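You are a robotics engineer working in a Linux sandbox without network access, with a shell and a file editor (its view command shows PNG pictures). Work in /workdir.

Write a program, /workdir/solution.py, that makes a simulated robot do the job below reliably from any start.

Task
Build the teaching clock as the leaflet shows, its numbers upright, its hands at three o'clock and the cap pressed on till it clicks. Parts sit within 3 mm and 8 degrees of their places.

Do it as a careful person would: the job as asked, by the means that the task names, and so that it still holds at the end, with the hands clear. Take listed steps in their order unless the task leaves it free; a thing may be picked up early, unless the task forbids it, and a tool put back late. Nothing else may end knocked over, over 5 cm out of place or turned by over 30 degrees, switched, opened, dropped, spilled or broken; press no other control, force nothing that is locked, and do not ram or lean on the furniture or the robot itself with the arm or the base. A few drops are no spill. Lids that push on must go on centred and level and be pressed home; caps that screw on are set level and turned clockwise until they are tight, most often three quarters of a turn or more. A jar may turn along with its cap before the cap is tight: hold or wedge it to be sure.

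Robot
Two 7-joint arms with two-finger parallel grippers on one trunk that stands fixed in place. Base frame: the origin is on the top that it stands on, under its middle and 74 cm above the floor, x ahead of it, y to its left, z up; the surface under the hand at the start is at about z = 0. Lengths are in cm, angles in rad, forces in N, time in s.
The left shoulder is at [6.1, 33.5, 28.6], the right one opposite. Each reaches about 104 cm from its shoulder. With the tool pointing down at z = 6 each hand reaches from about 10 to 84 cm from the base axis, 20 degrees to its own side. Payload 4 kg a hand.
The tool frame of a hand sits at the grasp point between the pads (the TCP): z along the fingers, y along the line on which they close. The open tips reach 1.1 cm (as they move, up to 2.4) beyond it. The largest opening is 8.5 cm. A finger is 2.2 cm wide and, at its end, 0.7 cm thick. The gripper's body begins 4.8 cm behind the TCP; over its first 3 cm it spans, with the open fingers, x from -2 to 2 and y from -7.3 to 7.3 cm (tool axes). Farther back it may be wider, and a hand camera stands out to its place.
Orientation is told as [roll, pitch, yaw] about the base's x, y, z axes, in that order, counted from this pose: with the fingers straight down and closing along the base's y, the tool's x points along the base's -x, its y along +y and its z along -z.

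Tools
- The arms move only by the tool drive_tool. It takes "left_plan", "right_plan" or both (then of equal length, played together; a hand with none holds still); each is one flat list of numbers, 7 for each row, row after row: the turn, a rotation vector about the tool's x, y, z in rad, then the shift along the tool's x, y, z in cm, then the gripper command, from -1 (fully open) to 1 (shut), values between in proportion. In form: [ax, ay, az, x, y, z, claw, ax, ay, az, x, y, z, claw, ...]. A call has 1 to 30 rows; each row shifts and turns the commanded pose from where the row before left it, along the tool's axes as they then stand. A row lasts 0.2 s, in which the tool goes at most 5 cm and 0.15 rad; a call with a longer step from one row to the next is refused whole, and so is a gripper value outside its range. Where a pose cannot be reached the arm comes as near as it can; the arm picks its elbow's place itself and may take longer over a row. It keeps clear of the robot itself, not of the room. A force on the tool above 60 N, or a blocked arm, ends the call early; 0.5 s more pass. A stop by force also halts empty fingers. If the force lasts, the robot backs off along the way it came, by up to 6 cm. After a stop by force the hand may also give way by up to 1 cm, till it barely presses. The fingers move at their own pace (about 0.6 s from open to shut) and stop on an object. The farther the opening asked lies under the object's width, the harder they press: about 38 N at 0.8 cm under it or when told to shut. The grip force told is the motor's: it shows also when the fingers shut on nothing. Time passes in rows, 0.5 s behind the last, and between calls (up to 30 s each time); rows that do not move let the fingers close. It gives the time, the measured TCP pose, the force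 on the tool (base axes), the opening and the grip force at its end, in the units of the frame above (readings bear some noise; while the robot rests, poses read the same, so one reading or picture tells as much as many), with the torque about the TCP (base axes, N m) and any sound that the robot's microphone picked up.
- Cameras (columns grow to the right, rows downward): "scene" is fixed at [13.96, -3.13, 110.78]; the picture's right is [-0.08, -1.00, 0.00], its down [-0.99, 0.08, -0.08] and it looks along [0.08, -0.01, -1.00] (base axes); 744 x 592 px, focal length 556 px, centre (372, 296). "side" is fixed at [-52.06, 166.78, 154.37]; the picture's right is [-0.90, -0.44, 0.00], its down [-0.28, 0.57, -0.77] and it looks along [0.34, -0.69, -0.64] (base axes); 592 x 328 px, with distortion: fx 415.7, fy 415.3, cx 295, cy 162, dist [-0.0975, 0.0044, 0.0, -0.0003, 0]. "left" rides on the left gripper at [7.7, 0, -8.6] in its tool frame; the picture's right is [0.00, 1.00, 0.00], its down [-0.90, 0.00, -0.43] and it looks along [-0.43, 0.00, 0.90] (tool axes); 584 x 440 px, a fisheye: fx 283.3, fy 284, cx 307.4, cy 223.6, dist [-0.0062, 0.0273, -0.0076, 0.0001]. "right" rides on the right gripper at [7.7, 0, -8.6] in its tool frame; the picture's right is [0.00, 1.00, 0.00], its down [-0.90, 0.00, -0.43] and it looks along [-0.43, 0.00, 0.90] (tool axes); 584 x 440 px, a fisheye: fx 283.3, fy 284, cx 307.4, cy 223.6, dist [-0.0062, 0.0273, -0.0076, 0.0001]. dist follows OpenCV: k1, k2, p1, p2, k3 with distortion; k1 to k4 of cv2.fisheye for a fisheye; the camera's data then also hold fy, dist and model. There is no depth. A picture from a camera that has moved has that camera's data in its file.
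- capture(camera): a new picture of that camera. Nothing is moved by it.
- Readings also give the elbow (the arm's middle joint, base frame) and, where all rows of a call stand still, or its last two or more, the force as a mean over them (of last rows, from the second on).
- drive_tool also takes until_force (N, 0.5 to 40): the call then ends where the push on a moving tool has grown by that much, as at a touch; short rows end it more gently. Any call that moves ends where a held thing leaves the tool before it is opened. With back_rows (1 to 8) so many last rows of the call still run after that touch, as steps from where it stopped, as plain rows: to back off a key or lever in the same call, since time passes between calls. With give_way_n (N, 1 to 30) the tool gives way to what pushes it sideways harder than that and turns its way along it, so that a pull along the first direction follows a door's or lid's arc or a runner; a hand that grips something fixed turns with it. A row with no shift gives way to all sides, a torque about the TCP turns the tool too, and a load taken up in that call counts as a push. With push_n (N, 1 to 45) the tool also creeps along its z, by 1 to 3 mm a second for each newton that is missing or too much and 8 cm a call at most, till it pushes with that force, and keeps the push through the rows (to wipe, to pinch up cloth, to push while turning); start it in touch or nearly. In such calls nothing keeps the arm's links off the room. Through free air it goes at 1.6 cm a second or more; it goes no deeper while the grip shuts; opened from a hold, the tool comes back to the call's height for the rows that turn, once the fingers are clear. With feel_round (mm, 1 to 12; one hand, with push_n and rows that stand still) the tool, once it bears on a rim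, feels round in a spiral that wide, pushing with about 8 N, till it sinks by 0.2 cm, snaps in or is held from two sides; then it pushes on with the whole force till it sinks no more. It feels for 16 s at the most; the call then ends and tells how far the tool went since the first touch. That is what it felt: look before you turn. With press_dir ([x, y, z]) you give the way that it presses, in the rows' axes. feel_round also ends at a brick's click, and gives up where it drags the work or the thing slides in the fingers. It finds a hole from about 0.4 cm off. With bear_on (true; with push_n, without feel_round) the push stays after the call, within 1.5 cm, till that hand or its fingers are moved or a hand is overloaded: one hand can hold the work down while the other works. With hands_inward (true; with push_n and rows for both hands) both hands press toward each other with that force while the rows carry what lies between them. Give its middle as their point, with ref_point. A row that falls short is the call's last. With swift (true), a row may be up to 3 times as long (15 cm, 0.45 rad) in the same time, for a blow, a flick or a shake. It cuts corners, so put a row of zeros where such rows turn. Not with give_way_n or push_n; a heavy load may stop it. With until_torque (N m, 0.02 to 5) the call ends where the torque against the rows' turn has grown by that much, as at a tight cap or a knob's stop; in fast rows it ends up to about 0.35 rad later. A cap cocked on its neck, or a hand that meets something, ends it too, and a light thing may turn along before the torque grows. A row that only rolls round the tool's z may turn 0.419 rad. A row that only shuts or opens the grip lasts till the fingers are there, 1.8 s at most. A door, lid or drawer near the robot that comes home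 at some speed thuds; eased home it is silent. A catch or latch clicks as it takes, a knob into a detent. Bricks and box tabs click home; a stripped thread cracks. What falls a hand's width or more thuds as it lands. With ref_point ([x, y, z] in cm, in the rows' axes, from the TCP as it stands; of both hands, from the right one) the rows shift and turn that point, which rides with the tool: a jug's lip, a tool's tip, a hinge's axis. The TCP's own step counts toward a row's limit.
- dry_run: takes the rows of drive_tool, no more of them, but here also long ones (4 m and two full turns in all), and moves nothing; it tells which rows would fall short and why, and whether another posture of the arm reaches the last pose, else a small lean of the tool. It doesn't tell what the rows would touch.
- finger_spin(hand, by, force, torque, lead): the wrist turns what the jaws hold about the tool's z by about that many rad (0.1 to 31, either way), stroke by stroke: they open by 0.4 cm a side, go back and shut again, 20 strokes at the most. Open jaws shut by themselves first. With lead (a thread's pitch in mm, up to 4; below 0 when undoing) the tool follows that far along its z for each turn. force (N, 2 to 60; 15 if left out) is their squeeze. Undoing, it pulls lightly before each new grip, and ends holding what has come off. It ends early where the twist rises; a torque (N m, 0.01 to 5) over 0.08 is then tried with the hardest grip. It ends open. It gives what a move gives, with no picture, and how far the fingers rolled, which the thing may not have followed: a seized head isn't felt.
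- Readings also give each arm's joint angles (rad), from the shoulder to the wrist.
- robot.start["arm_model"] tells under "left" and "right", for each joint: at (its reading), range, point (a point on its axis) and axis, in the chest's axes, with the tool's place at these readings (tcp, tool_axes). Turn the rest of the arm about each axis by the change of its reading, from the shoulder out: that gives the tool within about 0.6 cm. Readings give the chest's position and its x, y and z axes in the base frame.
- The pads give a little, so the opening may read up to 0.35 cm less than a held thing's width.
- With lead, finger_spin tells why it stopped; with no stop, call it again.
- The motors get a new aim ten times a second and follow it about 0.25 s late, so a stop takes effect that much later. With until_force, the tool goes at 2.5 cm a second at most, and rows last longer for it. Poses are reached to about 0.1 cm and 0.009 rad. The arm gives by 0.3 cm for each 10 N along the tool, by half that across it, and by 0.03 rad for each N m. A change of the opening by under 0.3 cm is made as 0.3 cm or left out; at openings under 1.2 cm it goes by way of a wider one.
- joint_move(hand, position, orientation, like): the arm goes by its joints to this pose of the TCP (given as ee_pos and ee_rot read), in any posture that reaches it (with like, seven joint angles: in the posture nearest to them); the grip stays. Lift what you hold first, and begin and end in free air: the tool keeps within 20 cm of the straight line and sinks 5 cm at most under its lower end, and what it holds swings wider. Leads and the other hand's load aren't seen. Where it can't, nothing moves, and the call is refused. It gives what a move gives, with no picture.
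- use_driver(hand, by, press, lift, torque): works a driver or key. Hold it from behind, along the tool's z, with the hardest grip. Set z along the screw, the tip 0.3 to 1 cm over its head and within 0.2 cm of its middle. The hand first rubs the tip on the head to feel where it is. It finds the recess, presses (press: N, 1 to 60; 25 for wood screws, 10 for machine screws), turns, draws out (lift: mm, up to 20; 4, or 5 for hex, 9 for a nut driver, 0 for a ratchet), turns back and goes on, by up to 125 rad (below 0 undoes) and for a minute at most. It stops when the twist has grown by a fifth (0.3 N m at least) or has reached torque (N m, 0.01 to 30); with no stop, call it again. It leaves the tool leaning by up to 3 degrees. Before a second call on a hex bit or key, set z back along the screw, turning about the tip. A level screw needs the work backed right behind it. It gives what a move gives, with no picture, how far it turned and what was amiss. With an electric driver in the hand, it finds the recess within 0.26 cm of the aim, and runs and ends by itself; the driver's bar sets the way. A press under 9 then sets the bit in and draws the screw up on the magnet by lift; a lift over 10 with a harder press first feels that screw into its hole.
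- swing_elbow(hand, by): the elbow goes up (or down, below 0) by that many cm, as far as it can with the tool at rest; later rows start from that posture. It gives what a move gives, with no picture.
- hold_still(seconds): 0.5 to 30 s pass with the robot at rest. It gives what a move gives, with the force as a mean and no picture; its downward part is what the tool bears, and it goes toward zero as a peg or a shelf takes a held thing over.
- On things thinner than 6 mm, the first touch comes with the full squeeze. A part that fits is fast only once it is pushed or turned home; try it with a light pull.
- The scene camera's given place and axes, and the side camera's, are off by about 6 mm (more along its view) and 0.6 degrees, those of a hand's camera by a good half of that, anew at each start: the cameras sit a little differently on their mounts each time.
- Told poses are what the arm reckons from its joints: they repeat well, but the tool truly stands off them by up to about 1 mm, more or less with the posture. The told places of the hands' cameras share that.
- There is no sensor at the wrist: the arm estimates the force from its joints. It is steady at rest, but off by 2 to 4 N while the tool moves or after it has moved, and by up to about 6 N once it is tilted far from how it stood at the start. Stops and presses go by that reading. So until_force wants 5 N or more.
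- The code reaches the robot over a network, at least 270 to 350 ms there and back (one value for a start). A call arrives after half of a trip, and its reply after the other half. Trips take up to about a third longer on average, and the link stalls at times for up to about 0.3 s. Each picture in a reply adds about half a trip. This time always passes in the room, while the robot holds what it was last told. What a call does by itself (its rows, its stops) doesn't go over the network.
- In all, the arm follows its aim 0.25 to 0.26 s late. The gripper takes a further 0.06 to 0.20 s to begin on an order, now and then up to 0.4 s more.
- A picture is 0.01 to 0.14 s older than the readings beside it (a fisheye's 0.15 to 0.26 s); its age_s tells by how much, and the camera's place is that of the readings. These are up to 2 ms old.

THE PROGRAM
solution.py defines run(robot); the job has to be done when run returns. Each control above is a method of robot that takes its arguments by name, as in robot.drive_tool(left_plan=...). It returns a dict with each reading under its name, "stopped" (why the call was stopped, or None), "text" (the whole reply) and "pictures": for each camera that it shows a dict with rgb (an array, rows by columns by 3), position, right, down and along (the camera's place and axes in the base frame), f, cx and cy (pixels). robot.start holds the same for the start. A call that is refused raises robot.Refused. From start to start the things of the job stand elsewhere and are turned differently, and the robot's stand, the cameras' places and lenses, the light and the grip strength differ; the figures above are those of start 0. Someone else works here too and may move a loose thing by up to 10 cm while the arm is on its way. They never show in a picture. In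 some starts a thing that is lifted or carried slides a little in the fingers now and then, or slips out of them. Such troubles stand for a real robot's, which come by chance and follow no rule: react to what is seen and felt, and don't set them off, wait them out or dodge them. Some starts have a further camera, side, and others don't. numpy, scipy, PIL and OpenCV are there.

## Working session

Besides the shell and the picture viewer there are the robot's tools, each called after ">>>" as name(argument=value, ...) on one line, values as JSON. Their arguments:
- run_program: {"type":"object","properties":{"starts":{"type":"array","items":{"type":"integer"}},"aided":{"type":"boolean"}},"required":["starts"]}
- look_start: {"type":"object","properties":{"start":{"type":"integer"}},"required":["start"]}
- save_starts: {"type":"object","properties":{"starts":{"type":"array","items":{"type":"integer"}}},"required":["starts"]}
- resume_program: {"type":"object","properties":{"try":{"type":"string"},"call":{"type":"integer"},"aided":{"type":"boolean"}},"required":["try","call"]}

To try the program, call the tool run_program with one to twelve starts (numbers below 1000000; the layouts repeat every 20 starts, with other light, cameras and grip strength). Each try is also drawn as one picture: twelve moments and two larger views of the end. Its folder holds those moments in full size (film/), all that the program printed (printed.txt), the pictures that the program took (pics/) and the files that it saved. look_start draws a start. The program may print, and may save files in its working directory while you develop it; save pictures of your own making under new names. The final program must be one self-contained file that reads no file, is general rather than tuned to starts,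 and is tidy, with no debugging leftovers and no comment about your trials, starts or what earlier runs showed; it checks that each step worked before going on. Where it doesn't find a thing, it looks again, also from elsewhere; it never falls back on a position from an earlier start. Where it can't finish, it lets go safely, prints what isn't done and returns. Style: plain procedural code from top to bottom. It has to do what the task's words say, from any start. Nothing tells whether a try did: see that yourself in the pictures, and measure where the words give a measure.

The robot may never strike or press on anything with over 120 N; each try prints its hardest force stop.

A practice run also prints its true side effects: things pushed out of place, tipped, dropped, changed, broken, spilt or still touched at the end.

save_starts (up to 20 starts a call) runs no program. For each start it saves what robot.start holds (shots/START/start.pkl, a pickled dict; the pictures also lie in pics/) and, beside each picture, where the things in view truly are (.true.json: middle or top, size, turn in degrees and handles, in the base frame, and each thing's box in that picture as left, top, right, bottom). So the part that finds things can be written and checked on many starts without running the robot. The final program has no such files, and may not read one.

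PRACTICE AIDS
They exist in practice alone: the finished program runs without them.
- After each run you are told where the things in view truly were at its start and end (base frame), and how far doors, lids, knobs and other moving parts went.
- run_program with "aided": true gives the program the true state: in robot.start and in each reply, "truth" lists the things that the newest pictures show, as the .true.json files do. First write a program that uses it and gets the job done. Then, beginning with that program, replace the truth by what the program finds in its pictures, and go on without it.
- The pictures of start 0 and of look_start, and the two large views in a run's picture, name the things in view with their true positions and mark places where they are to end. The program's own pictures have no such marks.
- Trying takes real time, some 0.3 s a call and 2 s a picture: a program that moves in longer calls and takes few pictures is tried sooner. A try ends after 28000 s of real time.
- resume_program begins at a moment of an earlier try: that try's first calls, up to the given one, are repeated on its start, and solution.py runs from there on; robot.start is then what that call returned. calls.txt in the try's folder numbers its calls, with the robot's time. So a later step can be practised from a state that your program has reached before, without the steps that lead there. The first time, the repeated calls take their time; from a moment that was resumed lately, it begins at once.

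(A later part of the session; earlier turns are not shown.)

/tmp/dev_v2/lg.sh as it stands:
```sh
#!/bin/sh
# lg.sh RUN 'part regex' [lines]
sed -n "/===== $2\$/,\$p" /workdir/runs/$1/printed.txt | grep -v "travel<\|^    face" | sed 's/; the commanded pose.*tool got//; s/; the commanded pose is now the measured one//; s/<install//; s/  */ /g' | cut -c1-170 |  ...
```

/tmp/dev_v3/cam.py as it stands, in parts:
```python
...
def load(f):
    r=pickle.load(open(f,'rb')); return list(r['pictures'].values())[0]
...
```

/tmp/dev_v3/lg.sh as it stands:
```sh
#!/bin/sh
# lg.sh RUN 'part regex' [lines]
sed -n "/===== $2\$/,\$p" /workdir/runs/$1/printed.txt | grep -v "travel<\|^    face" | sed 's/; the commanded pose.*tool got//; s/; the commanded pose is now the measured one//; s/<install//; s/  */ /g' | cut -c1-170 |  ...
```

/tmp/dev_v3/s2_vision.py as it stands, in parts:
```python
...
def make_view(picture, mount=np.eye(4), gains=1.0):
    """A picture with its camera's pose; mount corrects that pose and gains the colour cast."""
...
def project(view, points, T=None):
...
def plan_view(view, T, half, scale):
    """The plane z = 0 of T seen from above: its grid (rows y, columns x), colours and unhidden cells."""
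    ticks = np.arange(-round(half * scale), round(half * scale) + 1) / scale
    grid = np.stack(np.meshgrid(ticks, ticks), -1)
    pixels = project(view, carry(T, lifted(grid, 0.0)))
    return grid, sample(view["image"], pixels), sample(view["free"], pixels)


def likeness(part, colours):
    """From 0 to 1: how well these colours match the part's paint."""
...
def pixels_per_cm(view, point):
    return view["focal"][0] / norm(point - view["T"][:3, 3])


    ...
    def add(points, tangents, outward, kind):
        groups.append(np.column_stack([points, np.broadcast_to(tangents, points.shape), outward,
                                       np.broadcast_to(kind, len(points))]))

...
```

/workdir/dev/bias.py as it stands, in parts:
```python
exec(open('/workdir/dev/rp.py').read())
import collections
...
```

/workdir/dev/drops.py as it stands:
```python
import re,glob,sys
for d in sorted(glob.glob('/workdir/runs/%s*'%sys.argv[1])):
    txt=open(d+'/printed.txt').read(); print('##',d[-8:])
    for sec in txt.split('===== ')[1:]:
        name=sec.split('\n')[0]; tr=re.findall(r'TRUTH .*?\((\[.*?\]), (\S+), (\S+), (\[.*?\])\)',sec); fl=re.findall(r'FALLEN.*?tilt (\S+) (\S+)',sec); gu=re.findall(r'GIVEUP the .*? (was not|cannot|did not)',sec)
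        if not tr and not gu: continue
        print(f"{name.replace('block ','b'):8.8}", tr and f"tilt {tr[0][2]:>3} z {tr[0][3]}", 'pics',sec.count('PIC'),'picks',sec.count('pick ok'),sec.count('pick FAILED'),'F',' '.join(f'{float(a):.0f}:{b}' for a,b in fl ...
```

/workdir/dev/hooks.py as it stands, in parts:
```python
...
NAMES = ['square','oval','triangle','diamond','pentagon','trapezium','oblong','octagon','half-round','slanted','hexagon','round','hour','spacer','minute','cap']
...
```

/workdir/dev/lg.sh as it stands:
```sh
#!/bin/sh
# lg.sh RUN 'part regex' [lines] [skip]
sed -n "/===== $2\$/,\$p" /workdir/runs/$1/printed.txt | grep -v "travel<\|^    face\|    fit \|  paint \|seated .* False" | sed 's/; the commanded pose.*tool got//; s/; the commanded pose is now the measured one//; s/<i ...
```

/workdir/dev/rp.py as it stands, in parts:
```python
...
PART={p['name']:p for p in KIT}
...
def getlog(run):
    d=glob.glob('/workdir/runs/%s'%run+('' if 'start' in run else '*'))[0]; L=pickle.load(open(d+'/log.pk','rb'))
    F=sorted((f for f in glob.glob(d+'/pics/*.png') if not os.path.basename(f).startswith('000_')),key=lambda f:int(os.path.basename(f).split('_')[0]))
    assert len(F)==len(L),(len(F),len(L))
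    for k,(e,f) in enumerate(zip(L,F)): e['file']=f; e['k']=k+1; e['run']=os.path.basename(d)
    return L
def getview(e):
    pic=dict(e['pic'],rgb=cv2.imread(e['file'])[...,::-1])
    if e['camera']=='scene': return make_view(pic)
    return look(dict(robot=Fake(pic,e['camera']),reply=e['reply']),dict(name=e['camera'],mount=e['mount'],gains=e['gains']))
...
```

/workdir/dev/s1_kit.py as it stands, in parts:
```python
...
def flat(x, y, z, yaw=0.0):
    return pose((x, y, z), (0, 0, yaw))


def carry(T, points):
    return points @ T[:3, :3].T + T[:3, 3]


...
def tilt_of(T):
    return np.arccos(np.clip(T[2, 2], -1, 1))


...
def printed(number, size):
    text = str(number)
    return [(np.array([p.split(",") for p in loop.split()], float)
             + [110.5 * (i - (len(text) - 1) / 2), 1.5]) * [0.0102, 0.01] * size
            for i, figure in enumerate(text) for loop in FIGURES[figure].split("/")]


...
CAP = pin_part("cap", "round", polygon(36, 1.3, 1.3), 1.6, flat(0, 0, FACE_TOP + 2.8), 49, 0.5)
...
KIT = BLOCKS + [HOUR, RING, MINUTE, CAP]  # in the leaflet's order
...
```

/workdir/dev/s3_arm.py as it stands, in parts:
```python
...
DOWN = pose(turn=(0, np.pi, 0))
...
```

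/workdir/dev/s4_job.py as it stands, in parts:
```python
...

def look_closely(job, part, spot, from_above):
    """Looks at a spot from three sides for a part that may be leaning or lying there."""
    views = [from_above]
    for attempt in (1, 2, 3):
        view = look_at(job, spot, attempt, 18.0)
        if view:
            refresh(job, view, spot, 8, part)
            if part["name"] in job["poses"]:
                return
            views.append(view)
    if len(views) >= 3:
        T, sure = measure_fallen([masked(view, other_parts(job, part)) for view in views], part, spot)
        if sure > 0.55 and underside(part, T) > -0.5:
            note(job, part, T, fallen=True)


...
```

View /tmp/a.png

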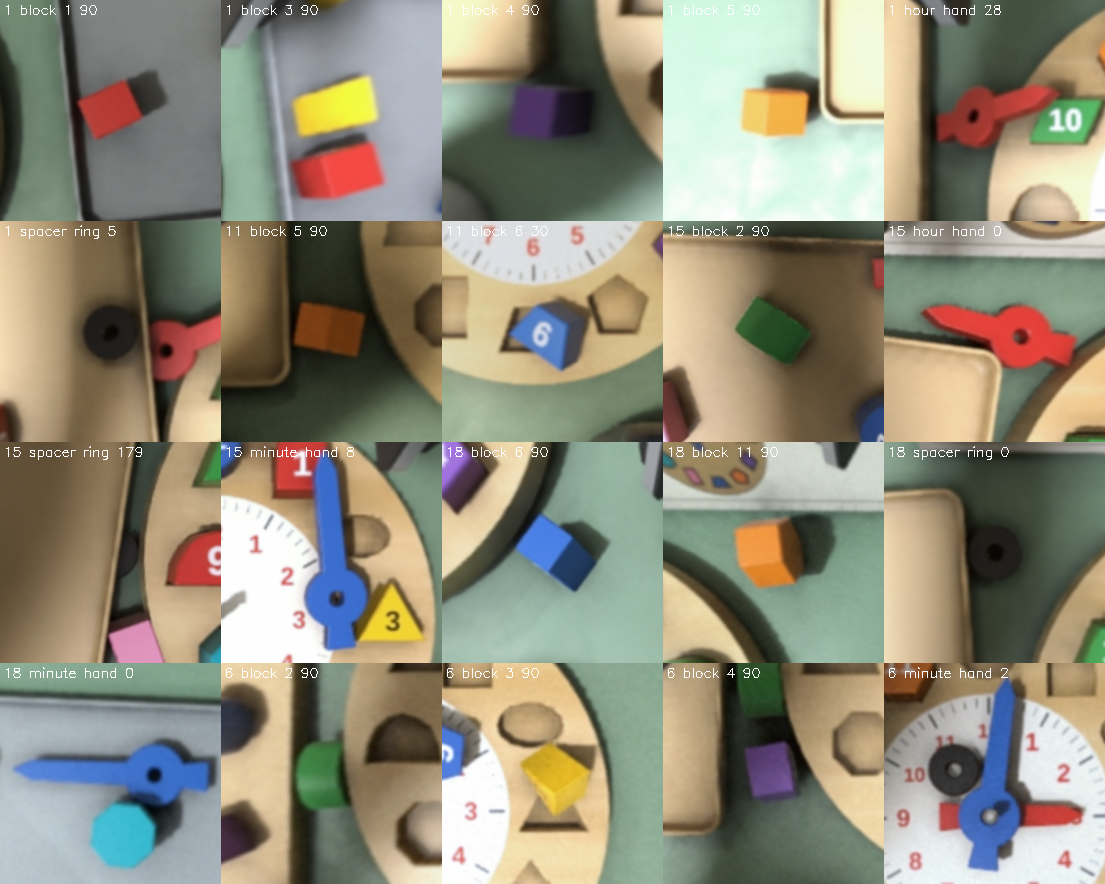

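```bash
cd /workdir; cat > /tmp/t13.py <<'EOF'
exec(open('/workdir/dev/rp.py').read())
import re
ims=[]
for s in (1,11,15,18):
    L=getlog(f'012_start{s}'); txt=open(f'/workdir/runs/012_start{s}/printed.txt').read().split('===== cap')[1]
    txt=txt[txt.index('DROP cap'):]
    seen=re.findall(r'PIC(\d+) \w+ (\S+)\n(?:    (?:fit|face).*\n|  seated.*\n)*    saw cap \[ *(\S+) +(\S+) +(\S+)',txt)
    print(s,[(a,c,d,e) for a,b,c,d,e in seen[:4]],len(seen))
    for k,_,x,y,z in seen[:3]+seen[-2:]:
        v=getview(L[int(k)-1]); g,c,f=plan_view(v,flat(float(x),float(y),float(z)+1,-np.pi/2),4.4,25)
        im=np.ascontiguousarray((c[::-1].clip(0,1)*255).astype(np.uint8)); cv2.putText(im,f"{s} {k}",(3,14),0,.45,(0,0,0),1); ims.append(im)
while len(ims)%5: ims.append(ims[0]*0)
cv2.imwrite('/tmp/a.png',np.vstack([np.hstack(ims[i:i+5]) for i in range(0,len(ims),5)])[...,::-1])
EOF
python3 /tmp/t13.py; dev/lg.sh 012_start11 'cap' 400 | grep -v "PIC\|let_go\|set_gap" | sed -n '8,40p'
```

```text
1 [('251', '29.5', '-6.67', '0.4'), ('255', '29.48', '-6.7', '0.4'), ('259', '29.5', '-6.71', '0.4'), ('260', '29.65', '-6.71', '0.4')] 5
 #1081 r insert<put_in [23.43 7.19 8.96] F [-0.4 -1. -0.5] gap 2.59 42.9 
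 #1082 r lower_in<insert<put_in [23.46 7.16 8.66] F [0.5 0.7 1. ] gap 2.59 42.4 FORCE 
 #1083 r lower_in<insert<put_in [23.47 7.18 8.66] F [ 1.5 -0.2 0. ] gap 2.59 43.3 FORCE 
 #1084 r feel_in<lower_in<insert<put_in [23.65 6.9 8.67] F [1.9 3.3 7.5] gap 2.59 42.3 
 #1085 r insert<put_in [23.43 6.51 8.89] F [ 0.1 -0.5 -2.6] gap 2.59 42.7 
 held [-0.02 0.07 0.05 0.01 0.04 0. ]
 #1087 r insert<put_in [23.39 7.21 9.17] F [ 0.5 -1.7 -1.7] gap 2.59 43.1 
 held [-0.05 -0.03 0.04 0.02 0.03 0. ]
 #1089 r insert<put_in [23.46 7.35 8.88] F [-0.6 1.1 0.5] gap 2.59 42.3 
 #1090 r lower_in<insert<put_in [23.46 7.33 8.67] F [-0.1 -0.9 -0.2] gap 2.59 42.7 FORCE 
 #1091 r lower_in<insert<put_in [23.46 7.31 8.67] F [-0.4 -0.4 -0.6] gap 2.59 42.1 FORCE 
 #1092 r feel_in<lower_in<insert<put_in [23.74 7.46 8.67] F [-2.1 1.8 7.5] gap 2.57 43.1 
 #1093 r insert<put_in [23.89 7.16 8.87] F [ 1.3 0. -1.6] gap 2.57 42.6 
 held [-0. -0.02 0.03 -0.01 0.04 0. ]
 insert False
 #1095 r transport<transport<set_down<put_i [ 21.73 -18.02 11.23] F [ 1.6 0.4 -0.3] gap 2.57 43.0 
 #1096 r set_down<put_in [ 21.81 -17.99 5.42] F [-0.7 1.2 0.6] gap 2.57 42.8 
 #1097 r set_down<put_in [ 21.82 -17.99 3.27] F [ 0.1 0.1 -0.5] gap 2.57 42.7 FORCE 
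FACE [ 23.03 6.98 0. 0. 0. -87.38]
 saw cap [ 21.41 -18.33 0.4 0. 0. -0. ] 
 plan cap [ 21.41 -18.33 0.4 0. 0. -0. ] 234 [('r', 18, 0.15, 0, -1.53, 1.23), ('r', 20, 0.15, 0, -1.43, 1.2)]
 saw cap [ 21.52 -18.16 0.4 0. 0. -0. ] 
 #1114 r pick<put_in [ 21.73 -17.94 3.34] F [ 1. 1.1 -0.6] gap 3.81 0.1 
 pick ok
 #1116 r transport<transport<put_in [23.25 7.2 9.56] F [-0.2 -0.5 -1.4] gap 2.59 42.5 
 held [ 0.1 -0. 0.06 -0.07 0.03 -0. ]
 #1118 r insert<put_in [23.22 7.12 9.07] F [-0.8 -0.5 -1.3] gap 2.59 43.1 
 #1119 r lower_in<insert<put_in [23.25 7.17 8.7 ] F [-1.8 0.2 0.8] gap 2.59 43.5 FORCE 
 #1120 r lower_in<insert<put_in [23.25 7.19 8.7 ] F [-1.9 0.5 0.4] gap 2.59 43.0 FORCE 
 #1121 r feel_in<lower_in<insert<put_in [23.57 7.38 8.71] F [-1.4 3.2 6.4] gap 2.59 43.2 
 #1122 r insert<put_in [23.67 7.07 9.08] F [-0.8 0.1 -1.8] gap 2.59 43.1 
 held [-0.07 -0.02 0.05 -0.06 0.04 -0. ]
 #1124 r insert<put_in [23.23 7.25 9.19] F [ 0. -1. -0.5] gap 2.59 42.9 Traceback (most recent call last):
  File "/tmp/t13.py", line 6, in <module>
    txt=txt[txt.index('DROP cap'):]
            ~~~~~~~~~^^^^^^^^^^^^
ValueError: substring not found
```

View /tmp/a.png

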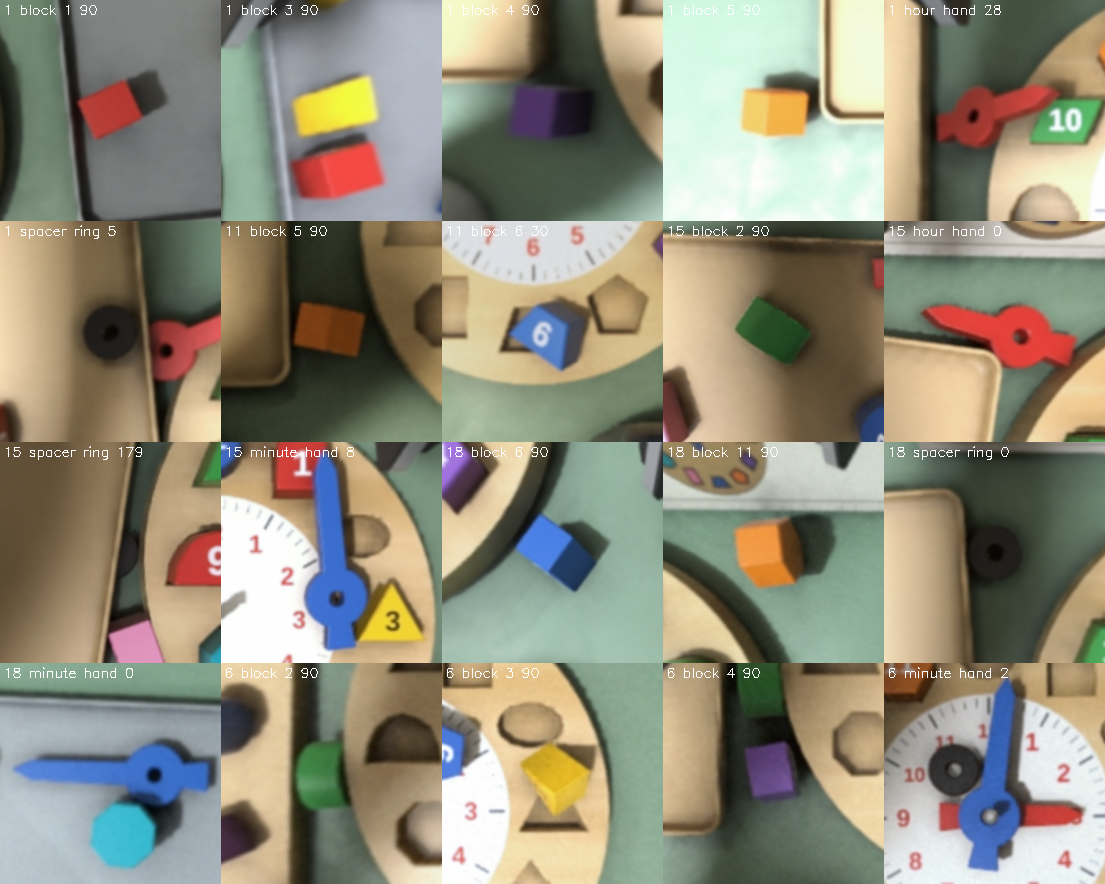

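```bash
cd /workdir; sed -i "s|    txt=txt\[txt.index('DROP cap'):\]|    txt=txt[max(txt.find('DROP cap'),0):]|" /tmp/t13.py; rm -f /tmp/a.png; python3 /tmp/t13.py
```

```text
1 [('251', '29.5', '-6.67', '0.4'), ('255', '29.48', '-6.7', '0.4'), ('259', '29.5', '-6.71', '0.4'), ('260', '29.65', '-6.71', '0.4')] 5
11 [('188', '21.48', '-18.22', '0.4'), ('195', '21.41', '-18.33', '0.4'), ('196', '21.52', '-18.16', '0.4'), ('203', '21.71', '-18.13', '0.4')] 22
15 [('347', '33.42', '-11.32', '2.'), ('348', '33.52', '-11.29', '2.'), ('353', '31.81', '1.99', '4.8'), ('355', '31.81', '1.99', '4.8')] 6
18 [('213', '32.54', '-12.09', '0.4'), ('214', '32.43', '-12.08', '0.4'), ('221', '32.45', '-12.14', '0.4'), ('222', '32.39', '-12.11', '0.4')] 25
```

View /tmp/a.png

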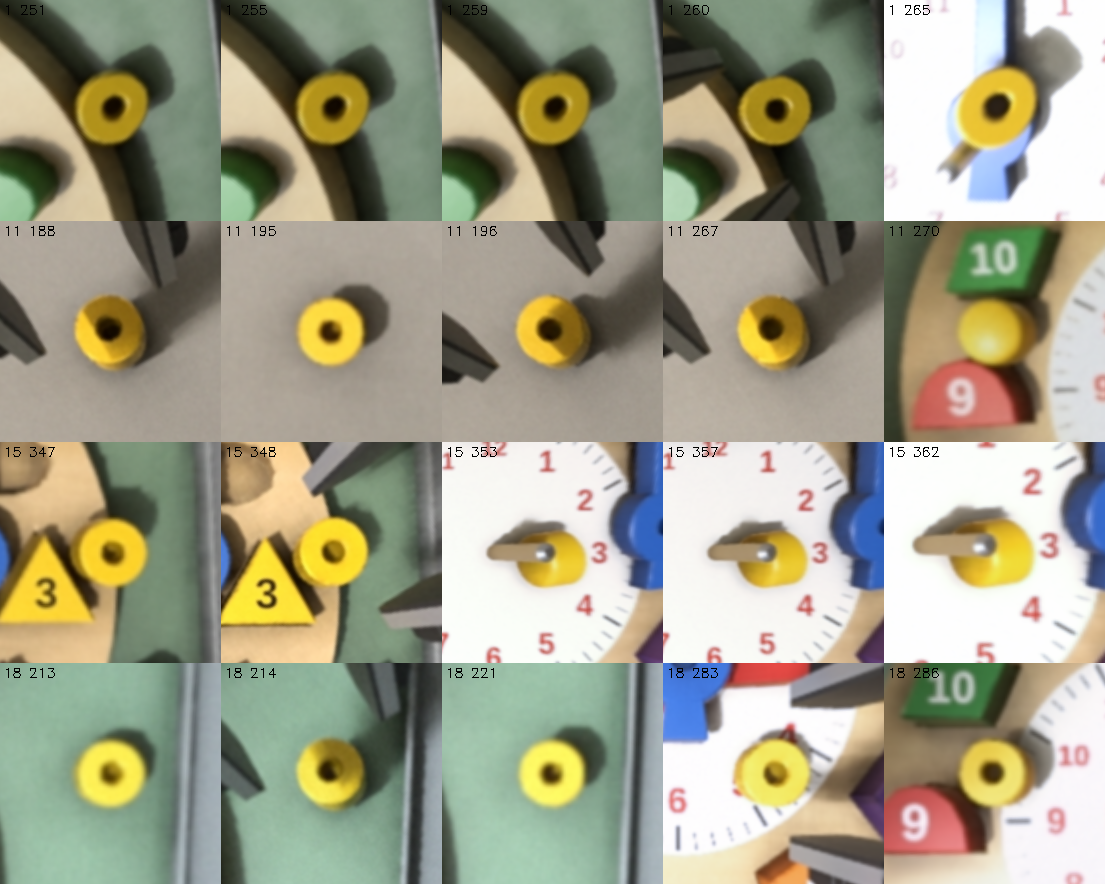

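```bash
cd /workdir
ls runs/005_start16/ runs/005_start17 | grep -i cap; cat > /tmp/t14.py <<'EOF'
exec(open('/workdir/dev/rp.py').read())
cases=[]
for s in (1,6,11,15,18):
    L=getlog(f'012_start{s}'); seen=set()
    for i,e in enumerate(L):
        for name,spot,nv,(T,sure) in e.get('fallen',[]):
            n=NAMES[[q['name'] for q in KIT].index(name)]
            E=[x for x in L[max(i-8,0):i+1] if x['camera']!='scene' and 'look_closely' in x['who']][-(nv-1):]
            top=[x for x in L[:i] if x['camera']!='scene' and 'look_at<locate' in x['who']][-1]
            tr=[t for x in E for t in x['truth'] if t['name'].startswith(n)]
            t=tr[-1] if tr else None
            near=t is not None and norm(np.array(t['centre'][:2])-spot)<4
            key=(name,tuple(np.round(t['centre'])),t['tilt']) if near else (name,tuple(np.round(spot)))
            if key in seen: continue
            seen.add(key); cases.append(dict(s=s,name=name,spot=spot,E=[top]+E,T=T,sure=sure,t=t if near else None,poses=e['poses'],face=e['face']))
pickle.dump(cases,open('/tmp/cases.pk','wb'))
for c in cases:
    p=PART[c['name']]; o=p['outline']; m=carry(c['T'],np.r_[(o.max(0)+o.min(0))/2,p['height']/2]); t=c['t']
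    if t: print(c['s'],c['name'][-8:],t['tilt'],round(np.degrees(tilt_of(c['T']))),round(norm(m-t['centre']),2),round(c['sure'],2),end=' | ')
print(); print('false',sorted(round(float(c['sure']),2) for c in cases if not c['t'])[-12:],len(cases))
EOF
python3 /tmp/t14.py; python3 - <<'EOF'
exec(open('/workdir/dev/rp.py').read())
ims=[]
for f in sorted(glob.glob('/workdir/runs/005_start1[67]/*cap*.pkl')):
    d=pickle.load(open(f,'rb')); print(f[-30:],type(d),list(d)[:12] if isinstance(d,dict) else '')
EOF
```

```text
obl_cap.pkl
side_cap.pkl
top_cap.pkl
obl_cap.pkl
side_cap.pkl
top_cap.pkl
1 block 1 90 91 0.15 0.8 | 1 block 2 87 86 0.14 0.78 | 1 block 3 90 91 0.1 0.68 | 1 block 4 90 89 0.08 0.69 | 1 block 5 90 89 0.19 0.79 | 1 block 9 90 91 0.18 0.87 | 1 block 12 28 29 0.08 0.89 | 1 block 10 90 90 0.12 0.65 | 1 our hand 28 152 0.16 0.91 | 1 cer ring 5 8 0.11 0.89 | 1 cer ring 5 171 0.16 0.84 | 6 block 1 180 178 0.1 0.93 | 6 block 6 90 88 0.15 0.75 | 6 block 11 90 89 0.1 0.78 | 6 block 2 90 90 0.2 0.67 | 6 block 2 90 88 0.15 0.67 | 6 block 3 90 90 0.21 0.85 | 6 block 4 90 90 0.14 0.7 | 6 block 9 90 89 0.17 0.71 | 6 block 12 180 179 0.24 0.83 | 11 block 3 31 31 0.09 0.86 | 11 block 5 90 90 0.13 0.78 | 11 block 6 82 82 0.14 0.71 | 11 block 9 90 90 0.1 0.86 | 11 block 10 90 91 0.14 0.76 | 11 block 11 180 179 0.1 0.85 | 11 block 12 90 89 0.15 0.74 | 11 cer ring 30 31 0.17 0.85 | 15 block 2 90 87 0.08 0.69 | 15 cer ring 143 106 0.15 0.5 | 15 block 5 90 89 0.09 0.7 | 15 block 6 180 177 0.09 0.86 | 15 block 7 90 174 0.06 0.7 | 15 block 8 90 91 0.11 0.83 | 15 block 9 90 90 0.13 0.71 | 15 cer ring 179 104 2.06 0.3 | 18 block 2 0 2 0.11 0.93 | 18 block 6 90 90 0.07 0.73 | 18 block 8 180 178 0.21 0.88 | 18 block 11 90 90 0.16 0.81 | 
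false [0.35, 0.37, 0.37, 0.37, 0.38, 0.39, 0.4, 0.41, 0.42, 0.44, 0.51, 0.52] 97
r/runs/005_start16/obl_cap.pkl <class 'dict'> ['stopped', 'text', 'taken', 'truth', 'pictures', 'last']
/runs/005_start16/side_cap.pkl <class 'dict'> ['stopped', 'text', 'taken', 'truth', 'pictures', 'last']
r/runs/005_start16/top_cap.pkl <class 'dict'> ['stopped', 'text', 'taken', 'truth', 'pictures', 'last']
r/runs/005_start17/obl_cap.pkl <class 'dict'> ['stopped', 'text', 'taken', 'truth', 'pictures', 'last']
/runs/005_start17/side_cap.pkl <class 'dict'> ['stopped', 'text', 'taken', 'truth', 'pictures', 'last']
r/runs/005_start17/top_cap.pkl <class 'dict'> ['stopped', 'text', 'taken', 'truth', 'pictures', 'last']
```

```bash
cd /workdir; dev/lg.sh 012_start15 'block 2' 60 8 | grep -v "PIC\|None $" | head -24; python3 - <<'EOF'
exec(open('/workdir/dev/rp.py').read())
ims=[]
def crop(v,at):
    u=project(v,np.array(at)); s=300/(pixels_per_cm(v,np.array(at))*4.5)
    M=np.array([[-s,0,150+s*u[0]],[0,-s,150+s*u[1]]]); return cv2.warpAffine((v['image'].clip(0,1)*255).astype(np.uint8),M,(300,300),flags=cv2.INTER_CUBIC)
for f in sorted(glob.glob('/workdir/runs/005_start1[67]/side_cap.pkl')):
    d=pickle.load(open(f,'rb')); c=list(d['pictures'])[0]; v=make_view(d['pictures'][c])
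    m=likeness(CAP,v['image']); n,lab,st,cen=cv2.connectedComponentsWithStats((m>.5).astype(np.uint8)); k=1+np.argmin(norm(cen[1:]-v['centre'],axis=1)+1000*(st[1:,4]<300))
    u=cen[k]; s=4.; M=np.array([[-s,0,150+s*u[0]],[0,-s,150+s*u[1]]]); ims.append(cv2.warpAffine((v['image'].clip(0,1)*255).astype(np.uint8),M,(300,300),flags=cv2.INTER_CUBIC)); print(v['T'][:3,2:].T)
L=getlog('012_start15')
for k in (360,361): ims.append(crop(getview(L[k-1]),(31.5,.2,3.3)))
cv2.imwrite('/tmp/a.png',np.hstack(ims)[...,::-1])
EOF
```

```text
 #81 l transport<put_in<b [35.52 14.18 7.87] F [3.3 1.3 2.4] gap 3.76 0.1 
 DROP block 2 5 9 [ 35.3 13.67 4.21 0.06 0.04 -110.92]
 #82 l set_gap<let_go<put_in [35.56 14.19 7.91] F [3. 1.1 2. ] gap 3.34 0.0 
 #83 l let_go<put_in [35.61 14.28 10.93] F [ 2.8 1.3 -0.1] gap 3.34 0.1 
 TRUTH block 2 ([39.3, 29.6, 1.7], -124.0, 90, [0.1, 3.4])
 FALLEN block 2 [ 38.35 30.3 1.58 -41.37 91.98 -90.2 ] tilt 87.0 0.69
 REST block 2 [ 38.35 30.3 1.58 -41.37 91.98 -90.2 ] None None
 REST hour hand [ 41.13 34.38 0.4 0. 0. -78.9 ] ('l', 1, 0.15, 0, -0.93, 0.95) [ 29.01 6.6 2. -0. -0. -123.9 ]
 saw hour hand [ 41.14 34.42 0.4 0. 0. -78.91] 
 #104 l pick<shift<make_room [41.09 34.62 3.06] F [2.8 1.3 1.5] gap 4.6 0.0 
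 #105 l set_gap<pick<shift<make_room [41.1 34.65 3.1 ] F [3.1 1.3 1.7] gap 3.61 31.6 
 pick ok
 #106 l transport<set_down<shift<make_room [32.13 13.73 9.38] F [2.4 2.5 0.7] gap 4.75 0.0 
 DROP hour hand 8 12 [ 32.03 13.53 6.68 0.04 0.19 -112.56]
 #107 l set_gap<let_go<shift<make_room<ins [32.14 13.76 9.37] F [2.3 2.3 0.5] gap 4.37 0.1 
 #108 l let_go<shift<make_room [32.12 13.76 12.41] F [3.1 1.8 0.2] gap 4.37 0.0 
 TRUTH block 2 ([39.4, 29.8, 1.7], -123.0, 90, [0.4, 3.0])
 saw hour hand [ 42.99 21.47 0.4 0. 0. -89.02] 
 REST block 2 [ 38.35 30.3 1.58 -41.37 91.98 -90.2 ] None None
 REST spacer ring [40.59 22.94 0.4 0. 0. -0. ] ('r', 11, 0.75, 5, 3.21, 0.5) [ 31.81 6.97 2. 0. 0. -45. ]
 saw spacer ring [40.59 22.94 0.4 0. 0. -0. ] 
 #119 r pick<shift<make_room [39.35 23.28 3.11] F [-0.8 -1.6 0.8] gap 3.69 0.2 
 #120 r set_gap<pick<shift<make_room [39.33 23.26 3.09] F [-0.4 -1.2 0.5] gap 3.04 31.8 
 pick ok
[[  0.675  -0.003  -0.738]
 [ 38.07  -18.77   11.01 ]]
[[  0.678  -0.     -0.735]
 [ 33.96  -13.6    10.98 ]]
```

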